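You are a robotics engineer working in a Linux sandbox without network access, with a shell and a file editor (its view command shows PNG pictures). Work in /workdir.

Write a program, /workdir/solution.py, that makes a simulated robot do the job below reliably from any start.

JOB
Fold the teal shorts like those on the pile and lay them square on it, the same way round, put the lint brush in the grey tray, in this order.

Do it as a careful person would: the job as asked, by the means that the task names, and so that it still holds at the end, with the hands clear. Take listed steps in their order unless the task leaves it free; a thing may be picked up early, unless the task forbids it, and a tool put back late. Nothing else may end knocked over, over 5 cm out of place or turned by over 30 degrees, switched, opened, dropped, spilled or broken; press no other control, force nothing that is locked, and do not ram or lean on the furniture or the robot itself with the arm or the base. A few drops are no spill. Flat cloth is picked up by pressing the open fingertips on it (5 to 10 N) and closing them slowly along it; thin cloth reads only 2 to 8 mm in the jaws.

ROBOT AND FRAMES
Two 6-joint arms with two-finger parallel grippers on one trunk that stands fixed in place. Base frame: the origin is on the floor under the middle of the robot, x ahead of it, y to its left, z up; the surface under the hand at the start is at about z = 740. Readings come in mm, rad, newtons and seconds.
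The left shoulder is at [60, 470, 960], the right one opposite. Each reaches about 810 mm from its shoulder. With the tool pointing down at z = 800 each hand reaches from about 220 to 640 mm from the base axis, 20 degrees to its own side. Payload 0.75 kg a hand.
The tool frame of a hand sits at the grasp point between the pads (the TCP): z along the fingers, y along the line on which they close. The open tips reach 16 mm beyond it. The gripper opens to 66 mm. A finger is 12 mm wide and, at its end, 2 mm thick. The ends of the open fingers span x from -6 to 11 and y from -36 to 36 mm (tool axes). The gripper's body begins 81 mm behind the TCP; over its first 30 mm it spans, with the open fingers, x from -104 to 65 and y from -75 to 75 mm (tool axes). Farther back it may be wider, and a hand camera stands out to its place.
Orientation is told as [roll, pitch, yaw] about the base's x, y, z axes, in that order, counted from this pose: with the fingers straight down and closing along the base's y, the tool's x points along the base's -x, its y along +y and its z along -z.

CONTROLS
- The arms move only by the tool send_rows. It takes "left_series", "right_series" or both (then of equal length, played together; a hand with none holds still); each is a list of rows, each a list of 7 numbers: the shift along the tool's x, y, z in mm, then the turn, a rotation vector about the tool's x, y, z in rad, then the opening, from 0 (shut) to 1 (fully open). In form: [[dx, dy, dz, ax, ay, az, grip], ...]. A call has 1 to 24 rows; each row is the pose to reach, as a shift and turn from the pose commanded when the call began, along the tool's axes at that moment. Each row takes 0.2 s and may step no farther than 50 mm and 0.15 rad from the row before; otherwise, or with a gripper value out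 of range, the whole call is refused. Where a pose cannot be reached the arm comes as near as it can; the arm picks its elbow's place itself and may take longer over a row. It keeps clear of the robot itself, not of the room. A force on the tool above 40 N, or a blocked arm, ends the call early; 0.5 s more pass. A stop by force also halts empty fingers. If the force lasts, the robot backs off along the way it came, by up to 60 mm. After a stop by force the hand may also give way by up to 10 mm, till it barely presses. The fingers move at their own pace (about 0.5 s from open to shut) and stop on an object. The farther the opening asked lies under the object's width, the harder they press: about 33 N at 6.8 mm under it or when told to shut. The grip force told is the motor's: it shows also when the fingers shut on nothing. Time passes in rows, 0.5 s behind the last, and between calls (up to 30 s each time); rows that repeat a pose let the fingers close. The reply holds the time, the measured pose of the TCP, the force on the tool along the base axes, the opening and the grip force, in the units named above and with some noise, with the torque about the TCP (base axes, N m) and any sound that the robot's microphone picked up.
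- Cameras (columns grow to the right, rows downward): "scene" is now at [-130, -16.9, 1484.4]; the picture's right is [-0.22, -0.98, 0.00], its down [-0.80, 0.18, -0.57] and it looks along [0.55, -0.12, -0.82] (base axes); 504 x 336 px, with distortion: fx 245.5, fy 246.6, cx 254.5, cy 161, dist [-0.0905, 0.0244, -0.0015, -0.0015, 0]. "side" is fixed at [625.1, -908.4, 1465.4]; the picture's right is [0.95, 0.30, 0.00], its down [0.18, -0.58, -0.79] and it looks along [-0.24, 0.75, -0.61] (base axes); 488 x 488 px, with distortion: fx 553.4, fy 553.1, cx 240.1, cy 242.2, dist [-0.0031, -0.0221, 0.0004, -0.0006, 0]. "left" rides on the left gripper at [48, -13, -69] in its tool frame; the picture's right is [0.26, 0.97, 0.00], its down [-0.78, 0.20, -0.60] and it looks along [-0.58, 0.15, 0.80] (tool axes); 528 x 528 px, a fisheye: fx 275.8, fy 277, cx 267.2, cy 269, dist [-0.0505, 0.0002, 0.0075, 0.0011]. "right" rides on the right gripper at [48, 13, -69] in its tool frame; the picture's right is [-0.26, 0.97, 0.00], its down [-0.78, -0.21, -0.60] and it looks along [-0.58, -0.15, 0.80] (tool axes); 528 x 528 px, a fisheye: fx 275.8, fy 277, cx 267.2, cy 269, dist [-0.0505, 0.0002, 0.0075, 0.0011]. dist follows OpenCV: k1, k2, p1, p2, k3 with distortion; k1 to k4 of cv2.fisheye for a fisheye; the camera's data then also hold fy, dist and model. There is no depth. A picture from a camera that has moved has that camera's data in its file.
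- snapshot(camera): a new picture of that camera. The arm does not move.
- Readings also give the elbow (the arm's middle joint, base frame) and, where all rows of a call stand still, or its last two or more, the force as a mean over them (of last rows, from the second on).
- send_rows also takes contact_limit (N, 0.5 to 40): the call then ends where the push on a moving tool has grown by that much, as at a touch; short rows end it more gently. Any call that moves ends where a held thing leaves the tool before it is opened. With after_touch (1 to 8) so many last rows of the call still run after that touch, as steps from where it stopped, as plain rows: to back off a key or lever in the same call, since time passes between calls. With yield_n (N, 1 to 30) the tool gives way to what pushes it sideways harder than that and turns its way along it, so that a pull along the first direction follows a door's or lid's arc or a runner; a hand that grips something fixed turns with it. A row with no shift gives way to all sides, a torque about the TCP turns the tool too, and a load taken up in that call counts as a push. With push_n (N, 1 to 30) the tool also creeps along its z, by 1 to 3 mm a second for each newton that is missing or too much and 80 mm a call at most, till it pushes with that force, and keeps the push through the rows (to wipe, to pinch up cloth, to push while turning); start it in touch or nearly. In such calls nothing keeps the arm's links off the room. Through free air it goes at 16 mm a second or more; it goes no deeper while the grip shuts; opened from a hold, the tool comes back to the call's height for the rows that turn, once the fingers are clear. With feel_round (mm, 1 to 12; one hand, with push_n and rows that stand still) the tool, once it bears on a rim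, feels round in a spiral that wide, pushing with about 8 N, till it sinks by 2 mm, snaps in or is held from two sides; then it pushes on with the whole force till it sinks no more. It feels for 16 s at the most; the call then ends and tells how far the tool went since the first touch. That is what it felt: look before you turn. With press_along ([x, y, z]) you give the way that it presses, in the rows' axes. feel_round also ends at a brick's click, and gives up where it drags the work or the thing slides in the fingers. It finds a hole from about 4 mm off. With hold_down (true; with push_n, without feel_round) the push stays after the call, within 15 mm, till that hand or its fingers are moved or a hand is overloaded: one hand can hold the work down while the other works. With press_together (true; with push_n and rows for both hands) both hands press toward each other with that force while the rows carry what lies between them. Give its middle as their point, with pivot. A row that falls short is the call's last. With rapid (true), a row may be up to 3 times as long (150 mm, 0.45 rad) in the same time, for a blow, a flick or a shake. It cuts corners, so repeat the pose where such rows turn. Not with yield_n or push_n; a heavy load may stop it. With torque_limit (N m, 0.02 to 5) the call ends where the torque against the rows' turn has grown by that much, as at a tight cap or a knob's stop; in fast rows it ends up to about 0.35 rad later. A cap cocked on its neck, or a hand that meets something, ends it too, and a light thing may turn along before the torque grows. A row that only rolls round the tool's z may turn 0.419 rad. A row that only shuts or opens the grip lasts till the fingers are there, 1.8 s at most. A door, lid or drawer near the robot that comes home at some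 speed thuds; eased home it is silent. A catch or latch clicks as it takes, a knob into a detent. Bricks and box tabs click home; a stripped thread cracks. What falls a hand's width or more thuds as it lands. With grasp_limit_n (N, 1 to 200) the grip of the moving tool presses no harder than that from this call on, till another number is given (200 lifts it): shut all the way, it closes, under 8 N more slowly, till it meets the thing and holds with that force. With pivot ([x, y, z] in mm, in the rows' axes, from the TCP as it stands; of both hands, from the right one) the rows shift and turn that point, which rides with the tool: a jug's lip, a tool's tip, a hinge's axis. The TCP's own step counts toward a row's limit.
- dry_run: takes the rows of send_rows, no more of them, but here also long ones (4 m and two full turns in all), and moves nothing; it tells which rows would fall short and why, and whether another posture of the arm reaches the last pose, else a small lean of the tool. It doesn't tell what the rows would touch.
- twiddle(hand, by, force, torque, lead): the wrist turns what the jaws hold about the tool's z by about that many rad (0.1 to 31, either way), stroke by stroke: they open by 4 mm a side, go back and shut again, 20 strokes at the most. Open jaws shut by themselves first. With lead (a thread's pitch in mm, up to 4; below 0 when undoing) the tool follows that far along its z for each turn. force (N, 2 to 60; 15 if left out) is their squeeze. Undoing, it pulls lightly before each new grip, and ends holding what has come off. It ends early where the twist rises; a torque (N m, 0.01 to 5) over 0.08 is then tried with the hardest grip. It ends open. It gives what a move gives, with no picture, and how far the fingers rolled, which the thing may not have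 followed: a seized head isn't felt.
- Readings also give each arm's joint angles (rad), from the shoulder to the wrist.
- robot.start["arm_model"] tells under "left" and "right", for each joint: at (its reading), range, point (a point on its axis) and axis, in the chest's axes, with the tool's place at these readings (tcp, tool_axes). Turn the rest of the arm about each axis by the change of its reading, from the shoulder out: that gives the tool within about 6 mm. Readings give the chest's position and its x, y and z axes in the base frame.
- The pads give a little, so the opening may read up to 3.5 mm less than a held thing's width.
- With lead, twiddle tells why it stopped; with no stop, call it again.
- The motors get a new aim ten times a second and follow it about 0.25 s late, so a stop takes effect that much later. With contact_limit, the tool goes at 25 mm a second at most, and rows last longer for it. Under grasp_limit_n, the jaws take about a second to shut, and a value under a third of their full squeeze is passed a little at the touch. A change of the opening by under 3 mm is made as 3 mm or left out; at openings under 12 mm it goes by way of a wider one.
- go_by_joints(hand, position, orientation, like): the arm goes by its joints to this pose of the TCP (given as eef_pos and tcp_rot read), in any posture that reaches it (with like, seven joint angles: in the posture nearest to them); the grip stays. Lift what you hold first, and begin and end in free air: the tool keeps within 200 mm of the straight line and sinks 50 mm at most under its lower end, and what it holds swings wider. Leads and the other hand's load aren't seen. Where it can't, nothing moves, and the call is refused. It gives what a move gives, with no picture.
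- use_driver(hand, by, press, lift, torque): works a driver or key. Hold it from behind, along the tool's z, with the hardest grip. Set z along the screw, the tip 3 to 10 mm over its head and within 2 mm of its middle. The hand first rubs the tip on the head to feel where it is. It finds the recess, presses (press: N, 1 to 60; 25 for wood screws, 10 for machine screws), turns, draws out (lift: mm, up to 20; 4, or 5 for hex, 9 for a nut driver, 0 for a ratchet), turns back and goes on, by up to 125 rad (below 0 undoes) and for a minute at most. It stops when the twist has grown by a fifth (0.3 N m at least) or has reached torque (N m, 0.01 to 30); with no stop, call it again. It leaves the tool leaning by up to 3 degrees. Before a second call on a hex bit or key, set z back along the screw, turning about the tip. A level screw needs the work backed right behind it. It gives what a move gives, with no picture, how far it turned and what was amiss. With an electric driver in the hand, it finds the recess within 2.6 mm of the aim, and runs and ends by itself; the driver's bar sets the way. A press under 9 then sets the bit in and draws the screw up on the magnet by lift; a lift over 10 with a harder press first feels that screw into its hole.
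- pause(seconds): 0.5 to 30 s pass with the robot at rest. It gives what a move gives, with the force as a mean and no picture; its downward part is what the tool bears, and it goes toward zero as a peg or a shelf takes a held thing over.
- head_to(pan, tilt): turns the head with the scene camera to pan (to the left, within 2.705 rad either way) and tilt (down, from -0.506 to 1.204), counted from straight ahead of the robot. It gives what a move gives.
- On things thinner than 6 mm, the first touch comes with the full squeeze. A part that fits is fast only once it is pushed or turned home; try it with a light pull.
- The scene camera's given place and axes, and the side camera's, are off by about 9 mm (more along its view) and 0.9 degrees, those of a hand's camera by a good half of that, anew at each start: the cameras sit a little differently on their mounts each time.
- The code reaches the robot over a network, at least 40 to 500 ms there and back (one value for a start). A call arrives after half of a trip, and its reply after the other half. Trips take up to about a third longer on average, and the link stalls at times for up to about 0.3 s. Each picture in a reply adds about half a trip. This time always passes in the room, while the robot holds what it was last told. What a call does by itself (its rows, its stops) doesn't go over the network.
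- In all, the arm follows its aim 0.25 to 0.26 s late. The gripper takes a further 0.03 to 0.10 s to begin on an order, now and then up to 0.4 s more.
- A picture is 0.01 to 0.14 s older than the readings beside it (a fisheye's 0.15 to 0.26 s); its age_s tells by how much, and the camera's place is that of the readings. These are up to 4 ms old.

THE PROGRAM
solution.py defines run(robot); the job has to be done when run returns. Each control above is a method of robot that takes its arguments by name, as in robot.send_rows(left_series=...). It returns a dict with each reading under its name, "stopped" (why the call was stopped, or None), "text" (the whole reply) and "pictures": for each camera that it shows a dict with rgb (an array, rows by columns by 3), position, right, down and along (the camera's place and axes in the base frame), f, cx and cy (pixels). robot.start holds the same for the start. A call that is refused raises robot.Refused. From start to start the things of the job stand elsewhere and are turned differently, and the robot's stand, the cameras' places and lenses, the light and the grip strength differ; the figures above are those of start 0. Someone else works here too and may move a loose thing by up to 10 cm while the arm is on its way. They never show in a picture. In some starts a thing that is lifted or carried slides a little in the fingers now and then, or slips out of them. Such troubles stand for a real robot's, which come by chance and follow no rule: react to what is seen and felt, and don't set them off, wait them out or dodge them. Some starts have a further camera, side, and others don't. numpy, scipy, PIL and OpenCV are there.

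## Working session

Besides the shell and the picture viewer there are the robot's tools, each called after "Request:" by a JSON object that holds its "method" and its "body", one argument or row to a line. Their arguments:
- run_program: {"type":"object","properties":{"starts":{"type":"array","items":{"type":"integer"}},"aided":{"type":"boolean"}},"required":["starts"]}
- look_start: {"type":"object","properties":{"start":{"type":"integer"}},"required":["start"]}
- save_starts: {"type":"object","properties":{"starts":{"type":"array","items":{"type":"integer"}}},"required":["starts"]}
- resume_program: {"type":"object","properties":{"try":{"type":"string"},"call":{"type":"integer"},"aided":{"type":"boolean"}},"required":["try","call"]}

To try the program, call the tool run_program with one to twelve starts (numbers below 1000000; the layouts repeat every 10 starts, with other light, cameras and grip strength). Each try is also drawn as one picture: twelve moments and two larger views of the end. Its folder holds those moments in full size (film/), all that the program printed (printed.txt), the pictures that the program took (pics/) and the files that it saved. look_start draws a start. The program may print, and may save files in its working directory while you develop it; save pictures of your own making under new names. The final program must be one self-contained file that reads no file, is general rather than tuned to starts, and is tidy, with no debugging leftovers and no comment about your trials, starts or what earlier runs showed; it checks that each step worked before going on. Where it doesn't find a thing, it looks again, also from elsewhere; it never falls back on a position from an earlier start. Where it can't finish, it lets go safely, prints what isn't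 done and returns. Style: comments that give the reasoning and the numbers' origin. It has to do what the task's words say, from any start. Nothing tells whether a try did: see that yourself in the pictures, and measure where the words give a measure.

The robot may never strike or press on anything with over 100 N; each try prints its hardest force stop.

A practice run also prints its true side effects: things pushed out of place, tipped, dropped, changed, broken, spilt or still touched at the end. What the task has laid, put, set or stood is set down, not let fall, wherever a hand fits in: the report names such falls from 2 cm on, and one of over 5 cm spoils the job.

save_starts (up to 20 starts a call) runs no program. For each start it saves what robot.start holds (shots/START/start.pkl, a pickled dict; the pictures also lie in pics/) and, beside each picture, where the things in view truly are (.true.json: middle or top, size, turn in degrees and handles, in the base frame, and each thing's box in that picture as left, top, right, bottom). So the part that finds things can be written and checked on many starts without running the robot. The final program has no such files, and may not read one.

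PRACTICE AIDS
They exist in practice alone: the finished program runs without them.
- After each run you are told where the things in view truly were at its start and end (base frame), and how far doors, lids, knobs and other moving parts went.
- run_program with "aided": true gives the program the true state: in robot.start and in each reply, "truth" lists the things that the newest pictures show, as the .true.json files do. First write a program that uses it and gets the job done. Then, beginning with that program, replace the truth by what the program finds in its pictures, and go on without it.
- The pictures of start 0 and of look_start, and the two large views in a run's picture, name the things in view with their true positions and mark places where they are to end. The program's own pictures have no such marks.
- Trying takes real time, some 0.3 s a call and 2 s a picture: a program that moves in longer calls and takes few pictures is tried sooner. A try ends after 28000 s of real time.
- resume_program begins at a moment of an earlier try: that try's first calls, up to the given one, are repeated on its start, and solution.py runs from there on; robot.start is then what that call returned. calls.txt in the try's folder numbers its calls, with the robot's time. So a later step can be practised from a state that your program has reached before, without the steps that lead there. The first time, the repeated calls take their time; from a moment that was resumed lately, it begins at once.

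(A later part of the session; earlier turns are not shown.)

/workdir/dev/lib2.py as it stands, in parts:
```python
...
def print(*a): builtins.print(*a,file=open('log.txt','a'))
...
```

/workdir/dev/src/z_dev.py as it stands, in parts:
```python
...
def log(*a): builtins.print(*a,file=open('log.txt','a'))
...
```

View /tmp/a.png

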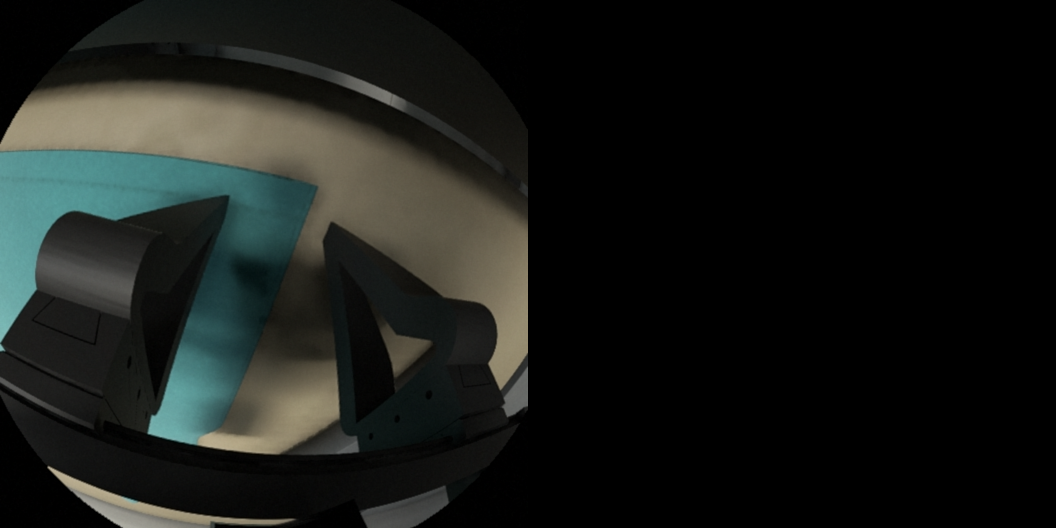

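```bash
cd /workdir/dev && cat > q10.py <<'E'
import glob,re,numpy as np
np.set_printoptions(precision=1,suppress=True,linewidth=200)
R=[]
for d in sorted(glob.glob('/workdir/runs/02[3678]_start*')):
    ctx=[];o={}
    for l in open(d+'/log.txt'):
        if l[0]=='>': ctx.append(l.split()[1])
        elif l[0] in '<!' and ctx and l.split()[1]==ctx[-1]: ctx.pop()
        m=re.match(r' +\[[\d.]+\] ([lr]) 4 P \[([^\]]*)\]',l)
        if m: o[(m.group(1),ctx[-2])]=float(m.group(2).split()[2])
    K=[('l','take_hem_corner'),('l','slide_shorts'),('l','take_crease'),('r','slide_pile'),('r','take_crease')]
    if all(k in o for k in K): R.append([o[k] for k in K])
R=np.array(R);print(len(R),R.mean(0),R.std(0),R.min(0),R.max(0));np.set_printoptions(precision=2);print(np.corrcoef(R.T))
E
python3 q10.py; grep -h -B1 -A0 -E '\] [lr] 1 .* w 1[0-9]\.[0-9] [23]' ../runs/02[78]*/log.txt | grep -E '\] [lr] [0-9]+ .* w (49|50)' | awk '{print $2,$6,$(NF-3)}' | tr -d '[]' | tr '\n' ';' | cut -c1-900
```

```text
35 [740.2 742.4 741.7 768.8 745.4] [1.9 2.3 1.9 1.9 2.1] [736.2 737.4 738.5 765.5 740.7] [744.4 746.  745.9 772.6 749.3]
[[ 1.    0.74  0.94 -0.24 -0.17]
 [ 0.74  1.    0.79 -0.37 -0.12]
 [ 0.94  0.79  1.   -0.3  -0.2 ]
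 [-0.24 -0.37 -0.3   1.    0.75]
 [-0.17 -0.12 -0.2   0.75  1.  ]]
r -475. 2.2;l 743.7 3.7;r -363.6 2.7;l 745.1 3.3;r -453.8 3.3;l 745.4 3.4;r -439.4 3.6;r -396.7 4.4;l 744.9 2.8;r -458. ;r -559.8 ;l 743.9 2.6;r -453.8 ;r -342.7 3.1;r -562.5 3.6;l 746.2 3.4;r -419.7 3.3;l 746.6 2.6;r -473.5 3.4;l 743.5 2.8;r -360.8 4.2;l 745.2 2.5;r -456.8 4.1;r -381.6 3.1;r -440.1 4.2;l 744.2 3.1;r -457.6 3.1;r -560.6 2.9;l 743.8 2.1;r -345.2 3.3;r -561.5 4.1;l 745.7 2.7;r -513.9 3.5;
```

```bash
cd /workdir/dev; cat build.sh; wc -l src/*.py; cat src/a_base.py
```

```text
cd /workdir/dev; cat src/a_base.py src/b_see.py src/c_arm.py src/d_job.py > final.py
if [ "$1" = dev ]; then cat final.py src/z_dev.py $2 > ../solution.py; else cp final.py ../solution.py; fi
python3 -m py_compile ../solution.py; wc -l final.py
  176 src/a_base.py
  268 src/b_see.py
  224 src/c_arm.py
  509 src/d_job.py
   74 src/z_dev.py
 1251 total
"""Fold the teal shorts, lay them on their pile, then put the lint brush in the grey tray.

The shorts only keep their shape when two hands carry them, and the left hand cannot reach
the pile where it stands. So the pile is slid towards the middle, takes the shorts, and is
slid back to its place. The brush is within reach of one hand and the tray of the other, so
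the brush is set down once between them.

Lengths are in mm and angles in degrees, in the base frame. A hand's place is always that of
the point between its fingertips.
"""
import copy
from collections import namedtuple
from contextlib import suppress

import cv2
import numpy as np
from scipy.ndimage import map_coordinates
from scipy.optimize import least_squares
from scipy.spatial.transform import Rotation

# ---------------------------------------------------------------- the things and the robot

TABLE = 740.0
CLOTH = TABLE + 2.5  # top of one layer

# Half of the open shorts as (distance below the waistband, distance from the middle seam):
# down the side seam, along the hem and up the inside of the leg. Measured in top views.
SIDE = np.array([(0, 197), (40, 198), (60, 210), (100, 231), (140, 249), (180, 263), (220, 274),
                 (260, 282), (285, 285), (305, 297), (480, 317)], float)
INSEAM = np.array([(480, 37), (330, 21), (305, 16), (294, 8), (288, 0)], float)
LENGTH = SIDE[-1, 0]

# The pairs on the pile are folded left half onto right half, then across with the legs under.
# In the pile's own axes x points to the waistband and y to the middle seam.
PILE_HALF = np.array([139.0, 158.5])
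PILE_TOP = TABLE + 32
STACK_TOP = PILE_TOP + 14  # with the shorts on it
PILE_OUTLINE = np.array([(136, 157), (-136, 157), (-136, -124), (63, -147), (63, -58), (95, -35), (136, -35)], float)
LOWER_PAIR = ((-6, 5.5), -3)  # the lower pair's shift and turn against the upper one
CREASE = 280.0  # below the waistband: gives the pile's depth of 278

BRUSH_HALF = np.array([92.5, 23.0])  # its x points along the handle
BRUSH_PAD = -44.5  # middle of the red pad, along x
BRUSH_NECK = 20.0  # the handle, just clear of the head
TRAY_HALF = np.array([120.0, 50.0])
TRAY_RIM = TABLE + 28
TRAY_FLOOR = TABLE + 4

HANDS = ("left", "right")
SHOULDER = {"left": np.array([60.0, 470, 960]), "right": np.array([60.0, -470, 960])}
TIP = 16.0  # the fingertips lie this far beyond the TCP
WRIST = 216.0  # and this far beyond the wrist's centre (from the arm model)
WRIST_REACH = 585.0  # the wrist gets 606 from the shoulder, but follows badly near that
OPEN = 66.0
THINNEST = 1.2  # cloth reads about 2 mm or more in the jaws, empty ones 0
UP = np.array([0.0, 0, 1])
FINGERS_DOWN = np.diag([-1.0, 1, -1])
# Corners of the gripper's body from the fingertips, in tool axes. The arm will not bring them
# nearer to its own stand than STAND_X.
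BODY = np.array([(x, y, -97.0) for x in (-104, 65) for y in (-75, 75)])
STAND_X = 172.0


class GiveUp(Exception):
    """A step has failed."""


class Stopped(GiveUp):
    """A move was cut short: by force, or because something left the fingers."""


# ---------------------------------------------------------------- geometry

def vec(*parts):
    return np.hstack(parts).astype(float)


def length(v):
    return float(np.linalg.norm(v))


def heading(v):
    return float(np.degrees(np.arctan2(v[1], v[0])))


def spin(rotation_vector):
    return Rotation.from_rotvec(np.radians(rotation_vector)).as_matrix()


def wrap(angle, period=360):
    return (angle + period / 2) % period - period / 2


def box(half):
    return np.array([(1, 1), (-1, 1), (-1, -1), (1, -1)]) * half


class Frame:
    """Where a thing lies on the table and how it is turned."""

    def __init__(self, xy, yaw):
        self.xy, self.yaw = vec(xy), float(yaw)
        c, s = np.cos(np.radians(yaw)), np.sin(np.radians(yaw))
        self.axes = np.array([[c, s], [-s, c]])

    def at(self, local):
        return self.xy + np.asarray(local, float) @ self.axes

    def local(self, xy):
        return (np.asarray(xy, float) - self.xy) @ self.axes.T

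    def towards(self, other, part):
        return Frame(self.xy + part * (other.xy - self.xy), self.yaw + part * (other.yaw - self.yaw))

    def gap(self, half, points):
        """How far the nearest of the points is outside a rectangle that lies here."""
        return float((np.abs(self.local(points)) - half).max(axis=-1).min())


def trace(corners, step=8.0, closed=True):
    """Points along an anticlockwise outline, with their outward normals."""
    corners = np.asarray(corners, float)
    ends = np.roll(corners, -1, axis=0) if closed else corners[1:]
    points, normals = [], []
    for a, b in zip(corners, ends):
        count = max(1, int(length(b - a) / step))
        points += [a + (b - a) * (i + 0.5) / count for i in range(count)]
        normals += [np.array([b[1] - a[1], a[0] - b[0]]) / length(b - a)] * count
    return np.array(points), np.array(normals)


# The shorts' own axes start in the middle of the waistband; the legs run along -x.
LEFT_HALF = np.vstack([SIDE, INSEAM]) * (-1, 1)
RIGHT_HALF = LEFT_HALF[::-1] * (1, -1)
OPEN_OUTLINE = np.vstack([LEFT_HALF, RIGHT_HALF[1:]])
FOLDED_OUTLINE = np.vstack([RIGHT_HALF, (0, 0)])
RIGHT_EDGE = np.vstack([RIGHT_HALF[3:], (0, -60)])  # inseam, hem, side seam and waistband: the half that stays
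BODY_EDGE = RIGHT_EDGE[4:]  # its part above the crotch
LEFT_LEG = LEFT_HALF[len(SIDE) - 2:len(SIDE) + 2]


def half_width(below_waistband):
    return float(np.interp(below_waistband, *SIDE.T))


def tool(yaw=0.0, tilt=0.0):
    """Fingers down, closing along y at yaw 0; tilt swings their tips out along the yaw."""
    return spin((0, 0, yaw)) @ spin((0, -tilt, 0)) @ FINGERS_DOWN


def in_reach(hand, tip, axes):
    return length(tip - WRIST * axes[:, 2] - SHOULDER[hand]) < WRIST_REACH


def leaning(hand, tip, axes, least=0):
    """These tool axes, leant away from the shoulder as far as it takes to reach."""
    pivot = np.cross(tip - SHOULDER[hand], UP)
    for angle in range(least, 71):
        leant = spin(pivot / length(pivot) * angle) @ axes
        if in_reach(hand, tip, leant):
            break
    return leant


def least_tilt(hand, *places):
    """The least tilt that reaches all these (tip, yaw); it leaves both fingertips at one height."""
    for tilt in sorted(range(-45, 46), key=abs):
        if all(in_reach(hand, tip, tool(yaw, tilt)) for tip, yaw in places):
            return tilt
    raise GiveUp(f"a place is out of the {hand} hand's reach")


def level_tips(hand, tip, yaw):
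    return tool(yaw, least_tilt(hand, (tip, yaw)))
```

```bash
cd /workdir/dev; cat src/c_arm.py
```

```text
# ---------------------------------------------------------------- the arms

# How far off each arm may be: six joint zeros, its camera's turn and shift on the mount, and a
# shift of the whole arm. The tool's 2 to 6 degrees stem mostly from the three wrist joints.
ARM_SPREAD = vec(1.2, 1, 1.5, 3, 3, 3.5, [0.5] * 3, [4] * 3, [7] * 3)
HEAD_SPREAD = vec([0.8] * 3, [8] * 3)
HEAD_TILT = 0.9  # rad; shows the whole table
# From where the hands look at the shorts: x, y from their middle seam, z, yaw and lean.
LOOKOUTS = {"left": [(300, 280, 930, 0, 0), (420, 200, 950, -90, 10), (520, 120, 1000, -90, 30),
                     (400, 40, 900, 0, 30), (330, 330, 980, -45, 0)],
            "right": [(330, -330, 930, 60, 0), (430, -300, 950, 90, 10), (560, -330, 1000, 90, 20),
                      (330, -400, 980, 0, 0), (440, -100, 900, 20, 35)]}


class Reading:
    """One arm's reading, and what its errors make of it."""

    def __init__(self, reply, hand, model):
        self.tcp = vec(reply[hand + "_eef_pos"])
        self.axes = Rotation.from_euler("xyz", reply[hand + "_tcp_rot"]).as_matrix() @ FINGERS_DOWN
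        turn, shift = np.eye(3), vec(reply["chest position"])
        self.joint_axes, self.levers = [], []
        for angle, zero, axis, point in zip(reply[hand + "_joint angles"], model["at"], model["axis"], model["point"]):
            if any(axis):  # the list holds one joint that this arm does not have
                axis, point = turn @ axis, turn @ point + shift
                self.joint_axes.append(axis)
                self.levers.append(np.cross(axis, self.tcp - point))
                step = spin(axis * np.degrees(angle - zero))
                turn, shift = step @ turn, step @ (shift - point) + point

    def true(self, errors):
        """The turn from the read to the true tool axes, and the true TCP."""
        return spin(errors[:6] @ self.joint_axes), self.tcp + np.radians(errors[:6]) @ self.levers + errors[12:]

    def true_view(self, view, errors):
        turn, tcp = self.true(errors)
        return view.moved(turn @ spin(self.axes @ errors[6:9]),
                          tcp + turn @ (view.position - self.tcp + self.axes @ errors[9:12]))


def true_head_view(view, errors):
    return view.moved(spin(errors[:3]), view.position + errors[3:])


# Where a hand is to go and how wide it is to open (mm); what is left out stays as it is.
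Goal = namedtuple("Goal", "tip axes opening", defaults=(None, None, None))


class Rig:
    """The robot, addressed in true places: its readings, put right by the errors found."""

    def __init__(self, robot):
        self.robot = robot
        self.reply = robot.start
        self.errors = {hand: np.zeros(len(ARM_SPREAD)) for hand in HANDS}
        self.head_errors = np.zeros(len(HEAD_SPREAD))
        self.opening = dict.fromkeys(HANDS, OPEN)

    def reading(self, hand):
        return Reading(self.reply, hand, self.robot.start["arm_model"][hand])

    def now(self, hand):
        reading = self.reading(hand)
        turn, tcp = reading.true(self.errors[hand])
        axes = turn @ reading.axes
        return Goal(tcp + TIP * axes[:, 2], axes, self.opening[hand])

    def tip(self, hand):
        return self.now(hand).tip

    def width(self, hand):
        return self.reply[hand + "_width"]

    def squeeze(self, hand):
        return self.reply[hand + "_finger_force"]

    def picture(self, camera):
        if camera in HANDS:  # these pictures are up to 0.26 s old, so the arm must have come to rest
            self.reply = self.robot.pause(seconds=0.5)
        return View(self.robot.snapshot(camera=camera)["pictures"][camera])

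    def look(self, camera="scene"):
        view = self.picture(camera)
        if camera in HANDS:
            return self.reading(camera).true_view(view, self.errors[camera])
        return true_head_view(view, self.head_errors)

    def go(self, goals, pace=45, least_rows=1, push=None):
        """Move the hands together through their goals, in straight lines at `pace` mm a row.

        The rows hold the way from where the hand is read to be, and the arm adds them to its
        last command. So each call also makes up for the sag and friction that the last one left.
        """
        goals = {hand: path if isinstance(path, list) else [path] for hand, path in goals.items()}
        paths = {hand: [self.now(hand)] for hand in goals}
        for stage in zip(*goals.values()):
            legs = {hand: (path[-1], Goal(*(old if new is None else new for old, new in zip(path[-1], goal))))
                    for (hand, path), goal in zip(paths.items(), stage)}
            turns = {hand: Rotation.from_matrix(a.axes.T @ b.axes).as_rotvec() for hand, (a, b) in legs.items()}
            # 0.14 rad a row is just under the limit of 0.15.
            count = int(np.ceil(max(least_rows, *(length(b.tip - a.tip) / pace for a, b in legs.values()),
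                                    *(length(turn) / 0.14 for turn in turns.values()))))
            for hand, (a, b) in legs.items():
                paths[hand] += [Goal(a.tip + part * (b.tip - a.tip), a.axes @ spin(np.degrees(part * turns[hand])),
                                     a.opening + part * (b.opening - a.opening))
                                for part in np.arange(1, count + 1) / count]
        for first in range(0, len(next(iter(paths.values()))) - 1, 24):
            self.send({hand: path[first:first + 25] for hand, path in paths.items()}, push)

    def send(self, paths, push):
        arguments = {}
        for hand, (start, *path) in paths.items():
            # The errors turn the tool, but hardly the way that it moves: shifts use the read axes.
            read_axes = self.reading(hand).true(self.errors[hand])[0].T @ start.axes
            arguments[hand + "_series"] = [
                vec((goal.tip - start.tip - TIP * (goal.axes - start.axes)[:, 2]) @ read_axes,
                    Rotation.from_matrix(start.axes.T @ goal.axes).as_rotvec(),
                    np.clip(goal.opening / OPEN, 0, 1)).tolist() for goal in path]
            self.opening[hand] = path[-1].opening
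            if push:
                arguments.update(push_n=push, press_along=(-UP @ read_axes).tolist())
        try:
            self.reply = self.robot.send_rows(**arguments)
        except self.robot.Refused as refusal:
            raise GiveUp(f"a move was refused: {refusal}") from refusal
        if self.reply["stopped"]:
            raise Stopped(self.reply["stopped"])

    def settle(self, goals, within=2.5, **options):
        """Go, and go again while the soft joints leave a hand short of its goal."""
        for _ in range(3):
            self.go(goals, least_rows=2, **options)
            if all(length(self.tip(hand) - goal.tip) < within for hand, goal in goals.items()):
                break

    def shift(self, hands, by, **options):
        self.go({hand: Goal(self.tip(hand) + by) for hand in hands}, **options)

    def park(self, hands=HANDS):
        """Up and out to the side, clear of everything and out of the head's view of the table."""
        self.go({hand: [Goal(vec(self.tip(hand)[:2], max(self.tip(hand)[2], TABLE + 130))),
                        Goal(vec(290, SHOULDER[hand][1] * 1.25, 1010), FINGERS_DOWN, OPEN)] for hand in hands})

    def hover(self, goals, height):
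        self.go({hand: goal._replace(tip=goal.tip + height * UP) for hand, goal in goals.items()})

    def press(self, goals, force):
        """Set the open fingertips on a surface from just above it and press them on."""
        self.hover(goals, 16)
        self.settle({hand: goal._replace(tip=goal.tip + 9 * UP) for hand, goal in goals.items()})
        self.go({hand: Goal(vec(self.tip(hand)[:2], goal.tip[2] - 2)) for hand, goal in goals.items()}, least_rows=3)
        for _ in range(5):  # the push builds up slowly: wait till the tips sink no more
            before = {hand: self.tip(hand)[2] for hand in goals}
            self.go(dict.fromkeys(goals, Goal()), least_rows=4, push=force)
            if all(abs(self.tip(hand)[2] - before[hand]) < 1 and before[hand] < goal.tip[2] + 10
                   for hand, goal in goals.items()):
                break

    def shut(self, hands):
        """Fingers that rub on something can stall at a weak grip; shutting anew brings the full one."""
        self.go(dict.fromkeys(hands, Goal(opening=0)))
        for _ in range(3):
            weak = [hand for hand in hands if self.squeeze(hand) < 15]  # a full grip reads 20 N or more
            if not weak:
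                break
            for opening in (3.3, 0):
                with suppress(Stopped):  # easing the grip can be reported as losing hold
                    self.go(dict.fromkeys(weak, Goal(opening=opening)))

    def holds_cloth(self, hand):
        return self.width(hand) >= THINNEST


def search(rig, what, find):
    """Look for a thing; if it is not seen, look again with the hands away and the head turned."""
    found = find(rig.look())
    if found is None:
        rig.park([hand for hand in HANDS if rig.opening[hand] > 0] or HANDS)
        for pan in (0.3, -0.3, 0):
            rig.reply = rig.robot.head_to(pan=pan, tilt=HEAD_TILT)
            found = found or find(rig.look())
    if found is None:
        raise GiveUp(f"cannot see {what}")
    return found


def calibrate(rig):
    """Find the errors of both arms and of the head, and with them the shorts' place.

    The flat shorts have a known outline, so they serve as the target: all cameras must agree
    on it. The hands look from the kinds of posture in which they will work.
    """
    rig.reply = rig.robot.head_to(pan=0, tilt=HEAD_TILT)
    rig.park()
    shorts = search(rig, "the shorts", lambda view: find_shorts(view, OPEN_OUTLINE))
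    head, shots = rig.picture("scene"), []
    for stands in zip(*LOOKOUTS.values()):
        goals = {}
        for hand, (x, y, z, yaw, lean) in zip(HANDS, stands):
            tip = vec(x, shorts.xy[1] + y, z)
            goals[hand] = Goal(tip, leaning(hand, tip, tool(yaw), lean))
        rig.go(goals)
        shots += [(hand, rig.picture(hand), rig.reading(hand)) for hand in HANDS]
    points, normals = trace(OPEN_OUTLINE)

    def unpack(numbers):
        place, head_errors, *arm_errors = np.split(numbers, [3, 9, 9 + len(ARM_SPREAD)])
        return Frame(place[:2], place[2]), head_errors, dict(zip(HANDS, arm_errors))

    def model(numbers):
        frame, head_errors, errors = unpack(numbers)
        views = [true_head_view(head, head_errors)]
        views += [reading.true_view(view, errors[hand]) for hand, view, reading in shots]
        outline = placed(frame, points, normals, CLOTH)
        return [(view, *outline) for view in views]

    spread = vec(30, 30, 3, HEAD_SPREAD, ARM_SPREAD, ARM_SPREAD)
    # 6 degrees of error are 30 pixels; the search narrows as the fit improves.
    numbers, on_edge = fit_edges(model, vec(shorts.xy, shorts.yaw, 0 * spread[3:]), spread, (36, 24, 12, 6, 3))
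    if np.median([found.mean() for found in on_edge]) < 0.2:
        raise GiveUp("the cameras do not agree on the shorts' outline")
    shorts, rig.head_errors, rig.errors = unpack(numbers)
    return shorts
```

```bash
cd /workdir/dev; cat src/d_job.py
```

```text
# ---------------------------------------------------------------- folding

HEM_GRIP = 460.0  # below the waistband: where the left hand takes the side seam
SIDE_GRIP = 265.0  # and where the right hand does
HEM_HELD = half_width(HEM_GRIP) - 20  # closing, the inner finger drags its cloth to the edge
LEFT_REACH = 750.0  # from the shoulder, near table height, with the fingers leant by 50 degrees
TURNED_UP = np.array([90.0, 96.0])  # where a taut fold lies when the second hand takes hold (measured)
FOLD_BULGE = -12.0  # a fold uses up cloth, so a true one shows this far right of the middle seam


def on_cloth(shorts, below_waistband, left_of_seam, height=CLOTH):
    return vec(shorts.at((-below_waistband, left_of_seam)), height)


def pinch(rig, goals, enough=None):
    """Pinch up flat cloth with these hands. True if they all hold some.

    A hand whose grip reads less than its width in `enough` tries once more for a thicker one.
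    """
    rig.hover(goals, 60)
    left_to_do = goals
    for wanted in (enough or {}, {}, {}):
        rig.press(left_to_do, 6)
        rig.shut(left_to_do)
        left_to_do = {hand: goal for hand, goal in left_to_do.items() if rig.width(hand) < wanted.get(hand, THINNEST)}
        if not left_to_do:
            break
        # Opened while they still press, the fingers spread out what they have bunched up.
        rig.go({hand: Goal(opening=goal.opening) for hand, goal in left_to_do.items()}, least_rows=4)
    with suppress(Stopped):  # the widths tell if a hand has lost hold
        rig.shift(goals, 28 * UP, least_rows=3)
    return not left_to_do and all(rig.holds_cloth(hand) for hand in goals)


def reaching_over(tip, least=30):
    """The left hand's pose across the robot's front, as near to `tip` as it gets."""
    out = tip[:2] - SHOULDER["left"][:2]
    x, y = SHOULDER["left"][:2] + out * min(1, LEFT_REACH / length(out))
    tip = vec(x, y, max(tip[2], TABLE + 0.85 * (310 - x)))  # close to the stand the arm only passes higher up
    return Goal(tip, leaning("left", tip, FINGERS_DOWN, least))


def refit(view, shorts):
    return fit_part(view, find_shorts(view, OPEN_OUTLINE, 0.3) or shorts, RIGHT_EDGE, (10, 5, 3, 2))


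def take_hem_corner(rig, shorts, tray):
    """The left hand pinches its corner. Returns the shorts' place."""
    grip = half_width(HEM_GRIP) - 5  # with the outer finger just off the cloth, no strip turns over
    leg = shorts
    for _ in range(5):
        # That finger needs 20 mm of room from the tray. Else the shorts are first slid away from
        # it, and away from the robot too, since the next step brings them nearer.
        lacking = 20 - tray.gap(TRAY_HALF, on_cloth(leg, HEM_GRIP, grip + 21)[:2])
        if lacking > 2:
            drag(rig, "right", shorts, Frame(shorts.at((1.5 * lacking, -lacking)), shorts.yaw), (-70, -140), CLOTH, 30)
        else:
            # Tilted inwards, the gripper's body keeps off the stand.
            held = pinch(rig, {"left": Goal(on_cloth(leg, HEM_GRIP, grip), tool(leg.yaw, -12), 42)})
            before, shorts = shorts, refit(rig.look(), shorts)
            if held and length(shorts.xy - before.xy) < 55:  # pinching draws them by up to 45 mm; more is someone's doing
                return shorts
            let_go(rig)
        view = rig.look()
        shorts = refit(view, shorts)
        leg = fit_part(view, shorts, LEFT_LEG, (10, 5, 3, 2))  # it lags when the rest is moved
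    raise GiveUp("the left hand gets no hold of the hem")


def pull_within_reach(rig, shorts):
    """Pull the shorts to the left till the left hand can bring its corner to the other one."""
    for _ in range(3):
        # The corner falls outwards by itself for the last 20 mm. The shorts follow by 3/4 of a pull.
        short = length(on_cloth(shorts, HEM_GRIP, -HEM_HELD)[:2] - SHOULDER["left"][:2]) - LEFT_REACH - 20
        if short < 8:
            break
        rig.go({"left": Goal(vec(rig.tip("left")[:2], TABLE + 70))}, pace=20)
        rig.shift(["left"], vec(8, 1.3 * short + 5, 0), pace=15)
        shorts = refit(rig.look(), shorts)
    return shorts


def turn_up(rig, shorts):
    """Carry the corner over the middle seam. Returns the shorts' place and that of the lifted edge."""
    # A pull at the hem leaves the right leg askew; the fold has to fit the body.
    shorts = fit_part(rig.look(), shorts, BODY_EDGE, (8, 4, 2))
    rig.go({"left": [reaching_over(on_cloth(shorts, HEM_GRIP - 15, HEM_HELD - 40, TABLE + 55), 0),
                     reaching_over(on_cloth(shorts, HEM_GRIP - 25, 100, TABLE + 75), 0),
                     reaching_over(on_cloth(shorts, HEM_GRIP - 10, -70, TABLE + 100))]}, pace=25)
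    for step in range(3):
        view = rig.look()
        shorts = fit_part(view, shorts, BODY_EDGE, (8, 4, 2))
        offsets = fit_fold(view, shorts, TURNED_UP)
        lag = vec(0, 0) if offsets is None else offsets - TURNED_UP
        if step == 2 or lag[0] < 6:
            break
        # The side seam is slack, so it sags and the waistband lags: draw it taut. By the lengths
        # in the cloth, each mm along the seam brings the fold 1.3 mm on at the waistband.
        rig.shift(["left"], vec(vec(-min(lag[0] / 1.3, 20), 0) @ shorts.axes, 0), least_rows=2)
    # The shorts are narrower at the second grip, and the edge lags by twice what the fold does.
    return shorts, -55 + HEM_HELD - half_width(SIDE_GRIP) + np.clip(2 * lag.mean(), -20, 40)


def take_side_seam(rig, shorts, edge):
    """The right hand comes in from the side, one finger under the lifted edge and one over it."""
    deepest = on_cloth(shorts, SIDE_GRIP, edge + 30, TABLE + 36)
    for direction in range(80, 0, -2):
        axes = spin((0, 0, direction)) @ spin((0, -50, 0)) @ tool(-90)
        axes = axes if axes[0, 0] < 0 else axes @ spin((0, 0, 180))  # the camera on the far side
        if in_reach("right", deepest, axes):
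            break
    # The lower fingertip passes 9 mm over the lower layer, which it must not rake along.
    height = CLOTH + 9 + OPEN / 2 * abs(axes[2, 1])

    def beyond_edge(depth, higher=0):
        return Goal(on_cloth(shorts, SIDE_GRIP, edge + depth, height + higher), axes, OPEN)

    for depth in (30, 30, 45):
        rig.go({"right": [beyond_edge(-110, 80), beyond_edge(-80, 15)]})
        rig.settle({"right": beyond_edge(-60)}, within=4)
        for along in (-15, depth):
            rig.go({"right": beyond_edge(along)}, pace=20)
        rig.go({"right": Goal(rig.tip("right") + (0, -5, 5), opening=0)}, least_rows=4)
        rig.shut(["right"])
        if rig.holds_cloth("right"):
            return
        # The edge may have sagged onto the lower layer: back out, and lift it higher.
        rig.go({"right": [Goal(opening=OPEN), beyond_edge(-60, 5)]}, pace=20)
        rig.shift(["left"], 20 * UP, pace=15)
    raise GiveUp("the right hand gets no hold of the side seam")


def check_hold(rig):
    if not all(rig.holds_cloth(hand) for hand in HANDS):
        raise GiveUp("the shorts slipped out of the fingers")


def fold_lengthwise(rig, shorts, tray):
    """Left half onto right half.

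    Only the left hand reaches the left side, and only the right hand the right end of the
    waistband. So the left one turns the half up by its hem corner, and the right one takes
    the side seam in the air.
    """
    shorts = pull_within_reach(rig, take_hem_corner(rig, shorts, tray))
    shorts, edge = turn_up(rig, shorts)
    take_side_seam(rig, shorts, edge)

    def carry(hem_short, hem_height, side, side_height):
        """Bring the hem to so many mm short of its place, and the second grip to `side`."""
        goals = {"left": reaching_over(on_cloth(shorts, HEM_GRIP, hem_short - HEM_HELD, TABLE + hem_height)),
                 "right": Goal(vec(side, TABLE + side_height))}
        rig.go(goals, pace=20)
        if length(rig.tip("right") - goals["right"].tip) > 12:  # where one arm falls short, both stop
            rig.go({"right": goals["right"]}, pace=20)
        check_hold(rig)

    # The right fingers hold 25 mm from the edge. Lower than 44, that gripper's body would meet the pile.
    for hem_short, hem_height, side_short, side_height in ((140, 100, 140, 90), (55, 80, 55, 70), (20, 45, 35, 46)):
        carry(hem_short, hem_height, shorts.at((3 - SIDE_GRIP, side_short + 25 - half_width(SIDE_GRIP))), side_height)
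    for step in range(4):
        # The upper layer mirrors the lower one in the fold. So the grip is short by twice the
        # fold's offset at the crotch, and too far forward by 1.8 times its slant. Cloth can be
        # pulled but not pushed: make up three quarters of that.
        offsets = fit_fold(rig.look(), shorts)
        waist, crotch = (0, 0) if offsets is None else np.maximum(offsets - FOLD_BULGE, 0)
        pull = np.clip(0.75 * vec(1.8 * (waist - crotch), 2 * crotch), 0, 25)
        if step and length(pull) < 6:
            break
        carry(0, 35, rig.tip("right")[:2] - pull @ shorts.axes, 44)
    rig.go({"left": Goal(opening=36), "right": Goal(opening=16)})
    rig.go({"left": [Goal(rig.tip("left") + by) for by in ((0, -10, 25), (0, 20, 90))],
            "right": [Goal(rig.tip("right") + by) for by in ((0, -35, 20), (0, -60, 80))]}, pace=15)
    rig.park()


# ---------------------------------------------------------------- bringing shorts and pile together

GRIPS = (-24.0, -256.0)  # left of the middle seam: where the two hands hold the crease
INWARD = {"left": -90, "right": 90}  # the hands' yaw there: they close across the crease
HANG = CREASE - 30  # the cloth that hangs below the fingertips; the rest is between the fingers
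WAIST_END = np.array([(-40, -93), (0, -93), (0, 93), (-70, 93)], float)  # once folded, about the waistband's middle
WAIST_HELD = np.array([260.0, -72.0])  # where that middle shows from the left fingertips after an even pinch (measured)


def plan_meeting(pile, shorts, brush, tray):
    """The nearest place for the pile that both hands reach, and a place for the shorts beside it."""
    pile_edge, tray_edge = trace(box(PILE_HALF))[0], trace(box(TRAY_HALF))[0]
    brush_edge = brush.at(trace(box(BRUSH_HALF))[0])
    shorts_edge = trace(FOLDED_OUTLINE)[0]
    brush_room = min(20, pile.gap(PILE_HALF, brush_edge) - 2)
    # The shorts go left as far as the tray and the right hand's reach allow.
    beside = shorts
    for y in np.arange(shorts.xy[1], 300, 5):
        if tray.gap(TRAY_HALF, Frame((shorts.xy[0], y), 0).at(shorts_edge)) < 18:
            break
        beside = Frame((shorts.xy[0], y), 0)
    places = [Frame((x, y), yaw) for x in range(420, 660, 10) for y in range(-400, -80, 10) for yaw in range(-10, 31, 5)]
    for place in sorted(places, key=lambda p: length(p.xy - pile.xy) + 4 * abs(p.yaw - pile.yaw)):
        far, near = place.at([(PILE_HALF[0] + 15, PILE_HALF[1] + GRIPS[0]), (-PILE_HALF[0], PILE_HALF[1] + GRIPS[0])])
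        # 715 mm is the left hand's reach at the height from which the shorts hang free.
        if (length(far - SHOULDER["left"][:2]) < 715 and near[0] > STAND_X + 95
                and place.gap(PILE_HALF, beside.at(shorts_edge)) > 25
                and all(pile.towards(place, part).gap(PILE_HALF, brush_edge) > brush_room
                        for part in np.linspace(0.2, 1, 5))):
            while place.gap(PILE_HALF, beside.at(shorts_edge - (0, 5))) > 45 and beside.xy[1] > shorts.xy[1]:
                beside = Frame(beside.xy - (0, 5), 0)
            return place, beside
    return None


def drag(rig, hand, thing, target, spot, height, yaw):
    """Slide a flat thing by pressing on a spot of it; the two fingertips also turn it."""
    start, end, turn = vec(thing.at(spot), height), vec(target.at(spot), height), target.yaw - thing.yaw
    tilt = least_tilt(hand, (start, yaw), (end, yaw + turn))
    goal = {hand: Goal(start, tool(yaw, tilt), OPEN)}
    rig.hover(goal, 70)
    rig.press(goal, 5)
    end[2] = rig.tip(hand)[2]
    rig.settle({hand: Goal(end, tool(yaw + turn, tilt))}, within=4, pace=10, push=5)
    rig.park([hand])


def slide_shorts(rig, shorts, target):
    # Pulled at its left edge and level with its centre of mass, the piece stays flat and straight.
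    if length(target.xy - shorts.xy) > 10:
        drag(rig, "left", shorts, target, (-255, -45), CLOTH + 3, -90)


def slide_pile(rig, pile, target):
    """Slide the bare pile to within 15 mm and 8 degrees of the target."""
    for _ in range(4):
        way = target.xy - pile.xy
        if length(way) < 15 and abs(target.yaw - pile.yaw) < 8:
            break
        # Pulled ahead of its middle it follows like a cart; a small shift is made at the middle.
        spot = pile.local(pile.xy + way * min(0.5, 50 / max(length(way), 1)))
        drag(rig, "right", pile, target, spot, PILE_TOP, heading((pile.xy + target.xy) / 2 - SHOULDER["right"][:2]))
        pile = search(rig, "the pile", lambda view: find_pile(view, target.xy))
    return pile


def push_pile(rig, pile, target, contact, inward):
    """Push the pile with both fingertips, at a point of its side, along a rigid motion."""
    def goal(frame, back, height):
        tip = vec(frame.at(contact - back * inward), height)
        yaw = frame.yaw + heading(inward)
        # The tips lead by 15 degrees, so that the fingers keep off the cloth higher up.
        flip = abs(wrap(yaw - heading(tip - SHOULDER["right"]))) > 90
        return Goal(tip, leaning("right", tip, tool(yaw + 180, -15) if flip else tool(yaw, 15)), OPEN)

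    low = TABLE + 12  # the hand sinks by up to 8 mm on the way, and would jam on the table
    rig.go({"right": [goal(pile, 35, PILE_TOP + 100), goal(pile, 35, low + 30)]})
    rig.settle({"right": goal(pile, 30, low)}, within=4, pace=15)
    rig.go({"right": [goal(pile, 0, low), goal(target, 0, low)]}, pace=12)
    rig.go({"right": [goal(target, 35, low + 10), goal(target, 45, PILE_TOP + 100)]}, pace=25)


def return_pile(rig, pile, home):
    """Push the pile back to its place. Pressed on from above, the shorts would slip on it."""
    for _ in range(7):
        way = pile.local(home.xy)
        inward = max(np.array([(0, -1), (1, 0), (0, 1)]), key=lambda side: way @ side)  # the sides in reach
        if way @ inward < 17:
            break
        # In stages of 170 mm, and within 27 degrees of straight ahead, lest the fingertips slip.
        part, across = min(1, 170 / (way @ inward)), np.array([-inward[1], inward[0]])
        line = inward + across * np.clip((way @ across) / (way @ inward), -0.5, 0.5)
        step, turn = line * part * (way @ inward), part * (home.yaw - pile.yaw)
        # A push e beside the middle turns a slab by e / r^2 per mm; r is about 115 mm here.
        beside = np.clip(-115 ** 2 * np.radians(turn) / length(step), -30, 30)
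        target = Frame(pile.at(step), pile.yaw - np.degrees(beside * length(step) / 115 ** 2))
        contact = beside * across - line * (abs(PILE_HALF @ inward) + 10)
        # If the brush lies where the fingers come down, it is taken halfway to the tray now.
        brush, lane = find_brush(rig.look()), Frame(pile.at(contact - 20 * inward), pile.yaw + heading(inward))
        if brush and lane.gap((20, OPEN / 2), brush.at(trace(box(BRUSH_HALF))[0])) < 20:
            move_brush(rig, "right", brush, HANDOVER, TABLE)
            continue
        with suppress(Stopped):  # the next look shows how far it got
            push_pile(rig, pile, target, contact, inward)
        rig.park(["right"])
        pile = search(rig, "the pile", lambda view: find_pile(view, (pile.xy + target.xy) / 2, STACK_TOP))
    return pile


def take_crease(rig):
    """Both hands pinch the folded shorts on the line of the second fold."""
    for _ in range(3):
        shorts, offsets = search(rig, "the folded shorts", find_folded_shorts)
        # One layer stands out by twice the fold's error; the right hand must be inside of both.
        single = max(0.0, 2 * (offsets[1] - FOLD_BULGE) - 8)
        goals = {}
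        for hand, across in zip(HANDS, (GRIPS[0] + offsets[1], GRIPS[1] + single)):
            spot = on_cloth(shorts, CREASE, across, CLOTH + 3)
            goals[hand] = Goal(spot, level_tips(hand, spot, shorts.yaw + INWARD[hand]), OPEN - 2)
        rig.hover(goals, 60)
        seen = find_shorts(rig.look(), FOLDED_OUTLINE, 0.3) or shorts
        if length(seen.at((-CREASE, 0)) - shorts.at((-CREASE, 0))) < 25:
            break
        rig.park()  # they were moved while the hands were on their way
    # Jaws opened wide gather both layers: these mostly read 6 mm or more, the upper one alone under 5.
    # The left hand holds beside the fold, where one layer carries the other.
    if not pinch(rig, goals, {"right": 5.5}):
        raise GiveUp("the fingers get no hold of the folded shorts")


def lay_on_pile(rig, pile):
    """Lift the shorts at the crease, so that they fold as they hang, and lay them out on the pile."""
    take_crease(rig)
    left, right = (rig.tip(hand)[:2] for hand in HANDS)
    crease = Frame(left, heading(left - right) - 90)
    # The two pinches never draw in quite the same, and the waistband will land as askew as it lies now.
    waist = fit_part(rig.look(), Frame(crease.at(WAIST_HELD), crease.yaw), WAIST_END, (10, 5, 3, 2))
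    ahead, aside = np.clip(crease.local(waist.xy) - WAIST_HELD, -30, 30)

    def carry(stages, pace):
        """Each stage: the frame of the crease at the left hand, its height and both hands' lean."""
        goals = {hand: [] for hand in HANDS}
        for frame, height, leans in stages:
            for hand, across, lean in zip(HANDS, (0, -length(left - right)), leans):
                tip = vec(frame.at((0, across)), height)
                goals[hand].append(Goal(tip, leaning(hand, tip, tool(frame.yaw + INWARD[hand]), lean)))
        rig.go(goals, pace=pace)
        check_hold(rig)

    def over(back):
        """The crease so far back from the pile's far edge. A shift and a turn share out the skew among all edges."""
        aim = Frame(pile.at((-0.75 * ahead, -0.6 * aside)), pile.yaw - np.degrees(0.6 * aside / HANG))
        return Frame(aim.at((PILE_HALF[0] - back, PILE_HALF[1] + GRIPS[0] + 3)), aim.yaw)

    free = PILE_TOP + HANG + 30
    carry([(crease, TABLE + 160, (10, 10)), (crease.towards(over(-15), 0.1), free, (25, 25))], 25)
    carry([(crease.towards(over(-15), 0.55), free + 5, (35, 25)), (over(-15), free - 5, (45, 25))], 20)
    seen = find_pile(rig.look(), pile.xy)
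    if seen and length(seen.xy - pile.xy) > 12:  # it has been moved meanwhile
        pile = seen
    # The waistband touches down just beyond the far edge. Coming back and down at 45 degrees lays
    # the cloth without slack, with the legs under it, and the last pull draws it into place.
    carry([(over(back), PILE_TOP + height, (40, 20)) for back, height in ((-15, HANG + 10), (15, HANG - 10), (115, 160))], 15)
    carry([(over(back), PILE_TOP + height, (35, 10)) for back, height in ((195, 80), (245, 30))], 15)
    for _ in range(2):
        carry([(over(HANG + 8), PILE_TOP + 16, (35, 10))], 15)
    rig.go(dict.fromkeys(HANDS, Goal(opening=36)))
    rig.shift(HANDS, vec(vec(-25, 0) @ pile.axes, 70), pace=20)


# ---------------------------------------------------------------- the brush

HANDOVER = Frame((340, 0), 180)  # both hands reach this with their fingers straight down
ASIDE = Frame((290, -540), -90)  # in front of the right arm, out of the pile's way


def brush_goals(hand, places):
    """Hand poses for the brush at each (place, floor), all with the same grip on its handle."""
    tips = [vec(place.at((BRUSH_NECK, 0)), floor + 5) for place, floor in places]
    yaws = places[0][0].yaw + np.array([wrap(place.yaw - places[0][0].yaw) for place, _ in places])
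    # Of the two ways to hold it, the one that twists the wrist less from the line of the arm.
    lines = np.array([heading(tip - SHOULDER[hand]) for tip in tips])
    yaws += min(range(-360, 361, 180), key=lambda flip: np.abs(yaws + flip - lines).max())
    leans = [(roll, tilt) for roll in range(-20, 21, 2) for tilt in range(-40, 41, 2)]
    for roll, tilt in sorted(leans, key=lambda lean: 2 * abs(lean[0]) + abs(lean[1])):
        axes = [tool(yaw, tilt) @ spin((roll, 0, 0)) for yaw in yaws]
        if all(in_reach(hand, tip + 45 * UP, a) and (tip + BODY @ a.T)[:, 0].min() > STAND_X for tip, a in zip(tips, axes)):
            return [Goal(tip, a, 50) for tip, a in zip(tips, axes)]
    return None


def lies_in(tray, brush):
    return bool(np.all(np.abs(tray.local(brush.at(box(BRUSH_HALF)))) < TRAY_HALF + 3))


def take_brush(rig, hand, brush, target, floor):
    """Grip the handle. Returns the hand's poses for taking and putting, or None if it has no hold."""
    for _ in range(4):  # the brush may be moved while the hand is on its way: look again from close by
        goals = brush_goals(hand, [(brush, TABLE), (target, floor)])
        if goals is None:
            raise GiveUp("the brush is out of reach")
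        rig.hover({hand: goals[0]}, 130)
        rig.hover({hand: goals[0]}, 80)
        seen = find_brush(rig.look(hand))
        if seen is None:
            return None
        moved, brush = length(seen.xy - brush.xy) > 20, seen
        if moved:
            continue
        take, put = brush_goals(hand, [(brush, TABLE), (target, floor)]) or goals
        rig.settle({hand: take._replace(tip=take.tip + 30 * UP)})
        if brush_lies_at(rig.look(hand), brush):
            rig.settle({hand: take}, pace=10)
            rig.shut([hand])
            return (take, put) if holds_brush(rig, hand) else None
    return None


def holds_brush(rig, hand):
    return 10 < rig.width(hand) < 26  # the handle is 18 mm wide


def set_down(rig, hand, put, height):
    """Carry the brush over its place and lower it. False if it lands on something on the way."""
    over = Goal(vec(put.tip[:2], height), put.axes)
    rig.go({hand: over}, pace=20)
    rig.settle({hand: over})
    rig.go({hand: Goal(put.tip)}, pace=10)
    # Friction alone leaves the hand 5 mm short, with a few newtons.
    if rig.tip(hand)[2] > put.tip[2] + 6 and rig.reply[hand + "_contact_force"][2] > 15:
        rig.go({hand: over}, pace=20)
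        return False
    rig.settle({hand: Goal(put.tip)}, within=3)
    return True


def carry_brush(rig, hand, brush, target, floor):
    poses = take_brush(rig, hand, brush, target, floor)
    if poses:
        take, put = poses
        # If the brush tips in the fingers, its head hangs up to 40 mm lower; it must still clear the rim.
        height = take.tip[2] + (50 if floor == TABLE else 75)
        rig.settle({hand: Goal(vec(take.tip[:2], height))}, within=6, pace=20)
        if not set_down(rig, hand, put, height):
            set_down(rig, hand, take, height)
    rig.go({hand: Goal(opening=36)}, least_rows=2)
    rig.shift([hand], 60 * UP, pace=20)


def move_brush(rig, hand, brush, target, floor):
    """One attempt; the caller looks at what came of it."""
    try:
        carry_brush(rig, hand, brush, target, floor)
    except Stopped:
        let_go(rig)
    rig.park([hand])


def put_brush_in_tray(rig, tray):
    """Go by where the brush lies now, till it lies in the tray; that also mends a slip."""
    for _ in range(8):
        brush = search(rig, "the brush", find_brush)
        tray = search(rig, "the tray", lambda view: find_tray(view, tray.xy))
        if lies_in(tray, brush):
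            return
        hand = "left" if tray.xy[1] > 0 else "right"
        target, floor = Frame(tray.xy, brush.yaw + wrap(tray.yaw - brush.yaw, 180)), TRAY_FLOOR
        if length(brush.xy - SHOULDER[hand][:2]) > 620:
            hand = "right" if hand == "left" else "left"
            target, floor = HANDOVER, TABLE
        move_brush(rig, hand, brush, target, floor)
    raise GiveUp("the brush does not come to lie in the tray")


# ---------------------------------------------------------------- the job

def let_go(rig):
    """Lower whatever is still held till it is near the table, open and withdraw."""
    for hand in HANDS:
        if rig.opening[hand] == 0 and rig.holds_cloth(hand) and rig.tip(hand)[2] > STACK_TOP:
            with suppress(GiveUp):
                rig.go({hand: Goal(vec(rig.tip(hand)[:2], STACK_TOP))}, pace=15)
    with suppress(GiveUp):
        rig.go({hand: Goal(opening=max(50, rig.opening[hand])) for hand in HANDS})
    with suppress(GiveUp):
        rig.park()


def make_room(rig, pile, shorts, tray):
    """Plan where the pile and the shorts meet; the brush is moved aside only if it must be."""
    for _ in range(4):
        brush = search(rig, "the brush", find_brush)
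        plan = plan_meeting(pile, shorts, brush, tray)
        if plan:
            return plan
        move_brush(rig, "right", brush, ASIDE, TABLE)
    raise GiveUp("there is no room to bring the pile within reach of both hands")


def stack(rig, tray):
    """Bring the pile and the once folded shorts together, lay them on it and put it back."""
    shorts, offsets = search(rig, "the folded shorts", find_folded_shorts)
    if np.abs(offsets - FOLD_BULGE).max() > 35:
        raise GiveUp("the first fold is not on the middle seam")
    home = search(rig, "the pile", lambda view: find_pile(view, shorts.at((-100, -500))))
    meeting, beside = make_room(rig, home, shorts, search(rig, "the tray", lambda view: find_tray(view, tray.xy)))
    slide_shorts(rig, shorts, beside)
    try:
        lay_on_pile(rig, slide_pile(rig, home, meeting))
    finally:  # the pile goes back even if it has not got the shorts
        let_go(rig)
        pile = return_pile(rig, search(rig, "the pile", lambda view: find_pile(view, meeting.xy, STACK_TOP)), home)
    if length(pile.xy - home.xy) > 40 or abs(pile.yaw - home.yaw) > 25:
        print("Not done: the pile is not back in its place.")
    if sticks_out(rig.look(), pile, box(PILE_HALF), STACK_TOP + 10, 15):
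        print("Not done: the shorts do not lie square on the pile.")


def run(robot):
    rig = Rig(robot)
    not_done = ["the shorts are not folded on the pile", "the brush is not in the tray"]
    try:
        shorts = calibrate(rig)
        rig.park()
        tray = search(rig, "the tray", find_tray)
        fold_lengthwise(rig, shorts, tray)
        stack(rig, tray)
        not_done.pop(0)
        put_brush_in_tray(rig, tray)
    except GiveUp as trouble:
        let_go(rig)
        print(f"Not done: {' and '.join(not_done)} ({trouble}).")
```

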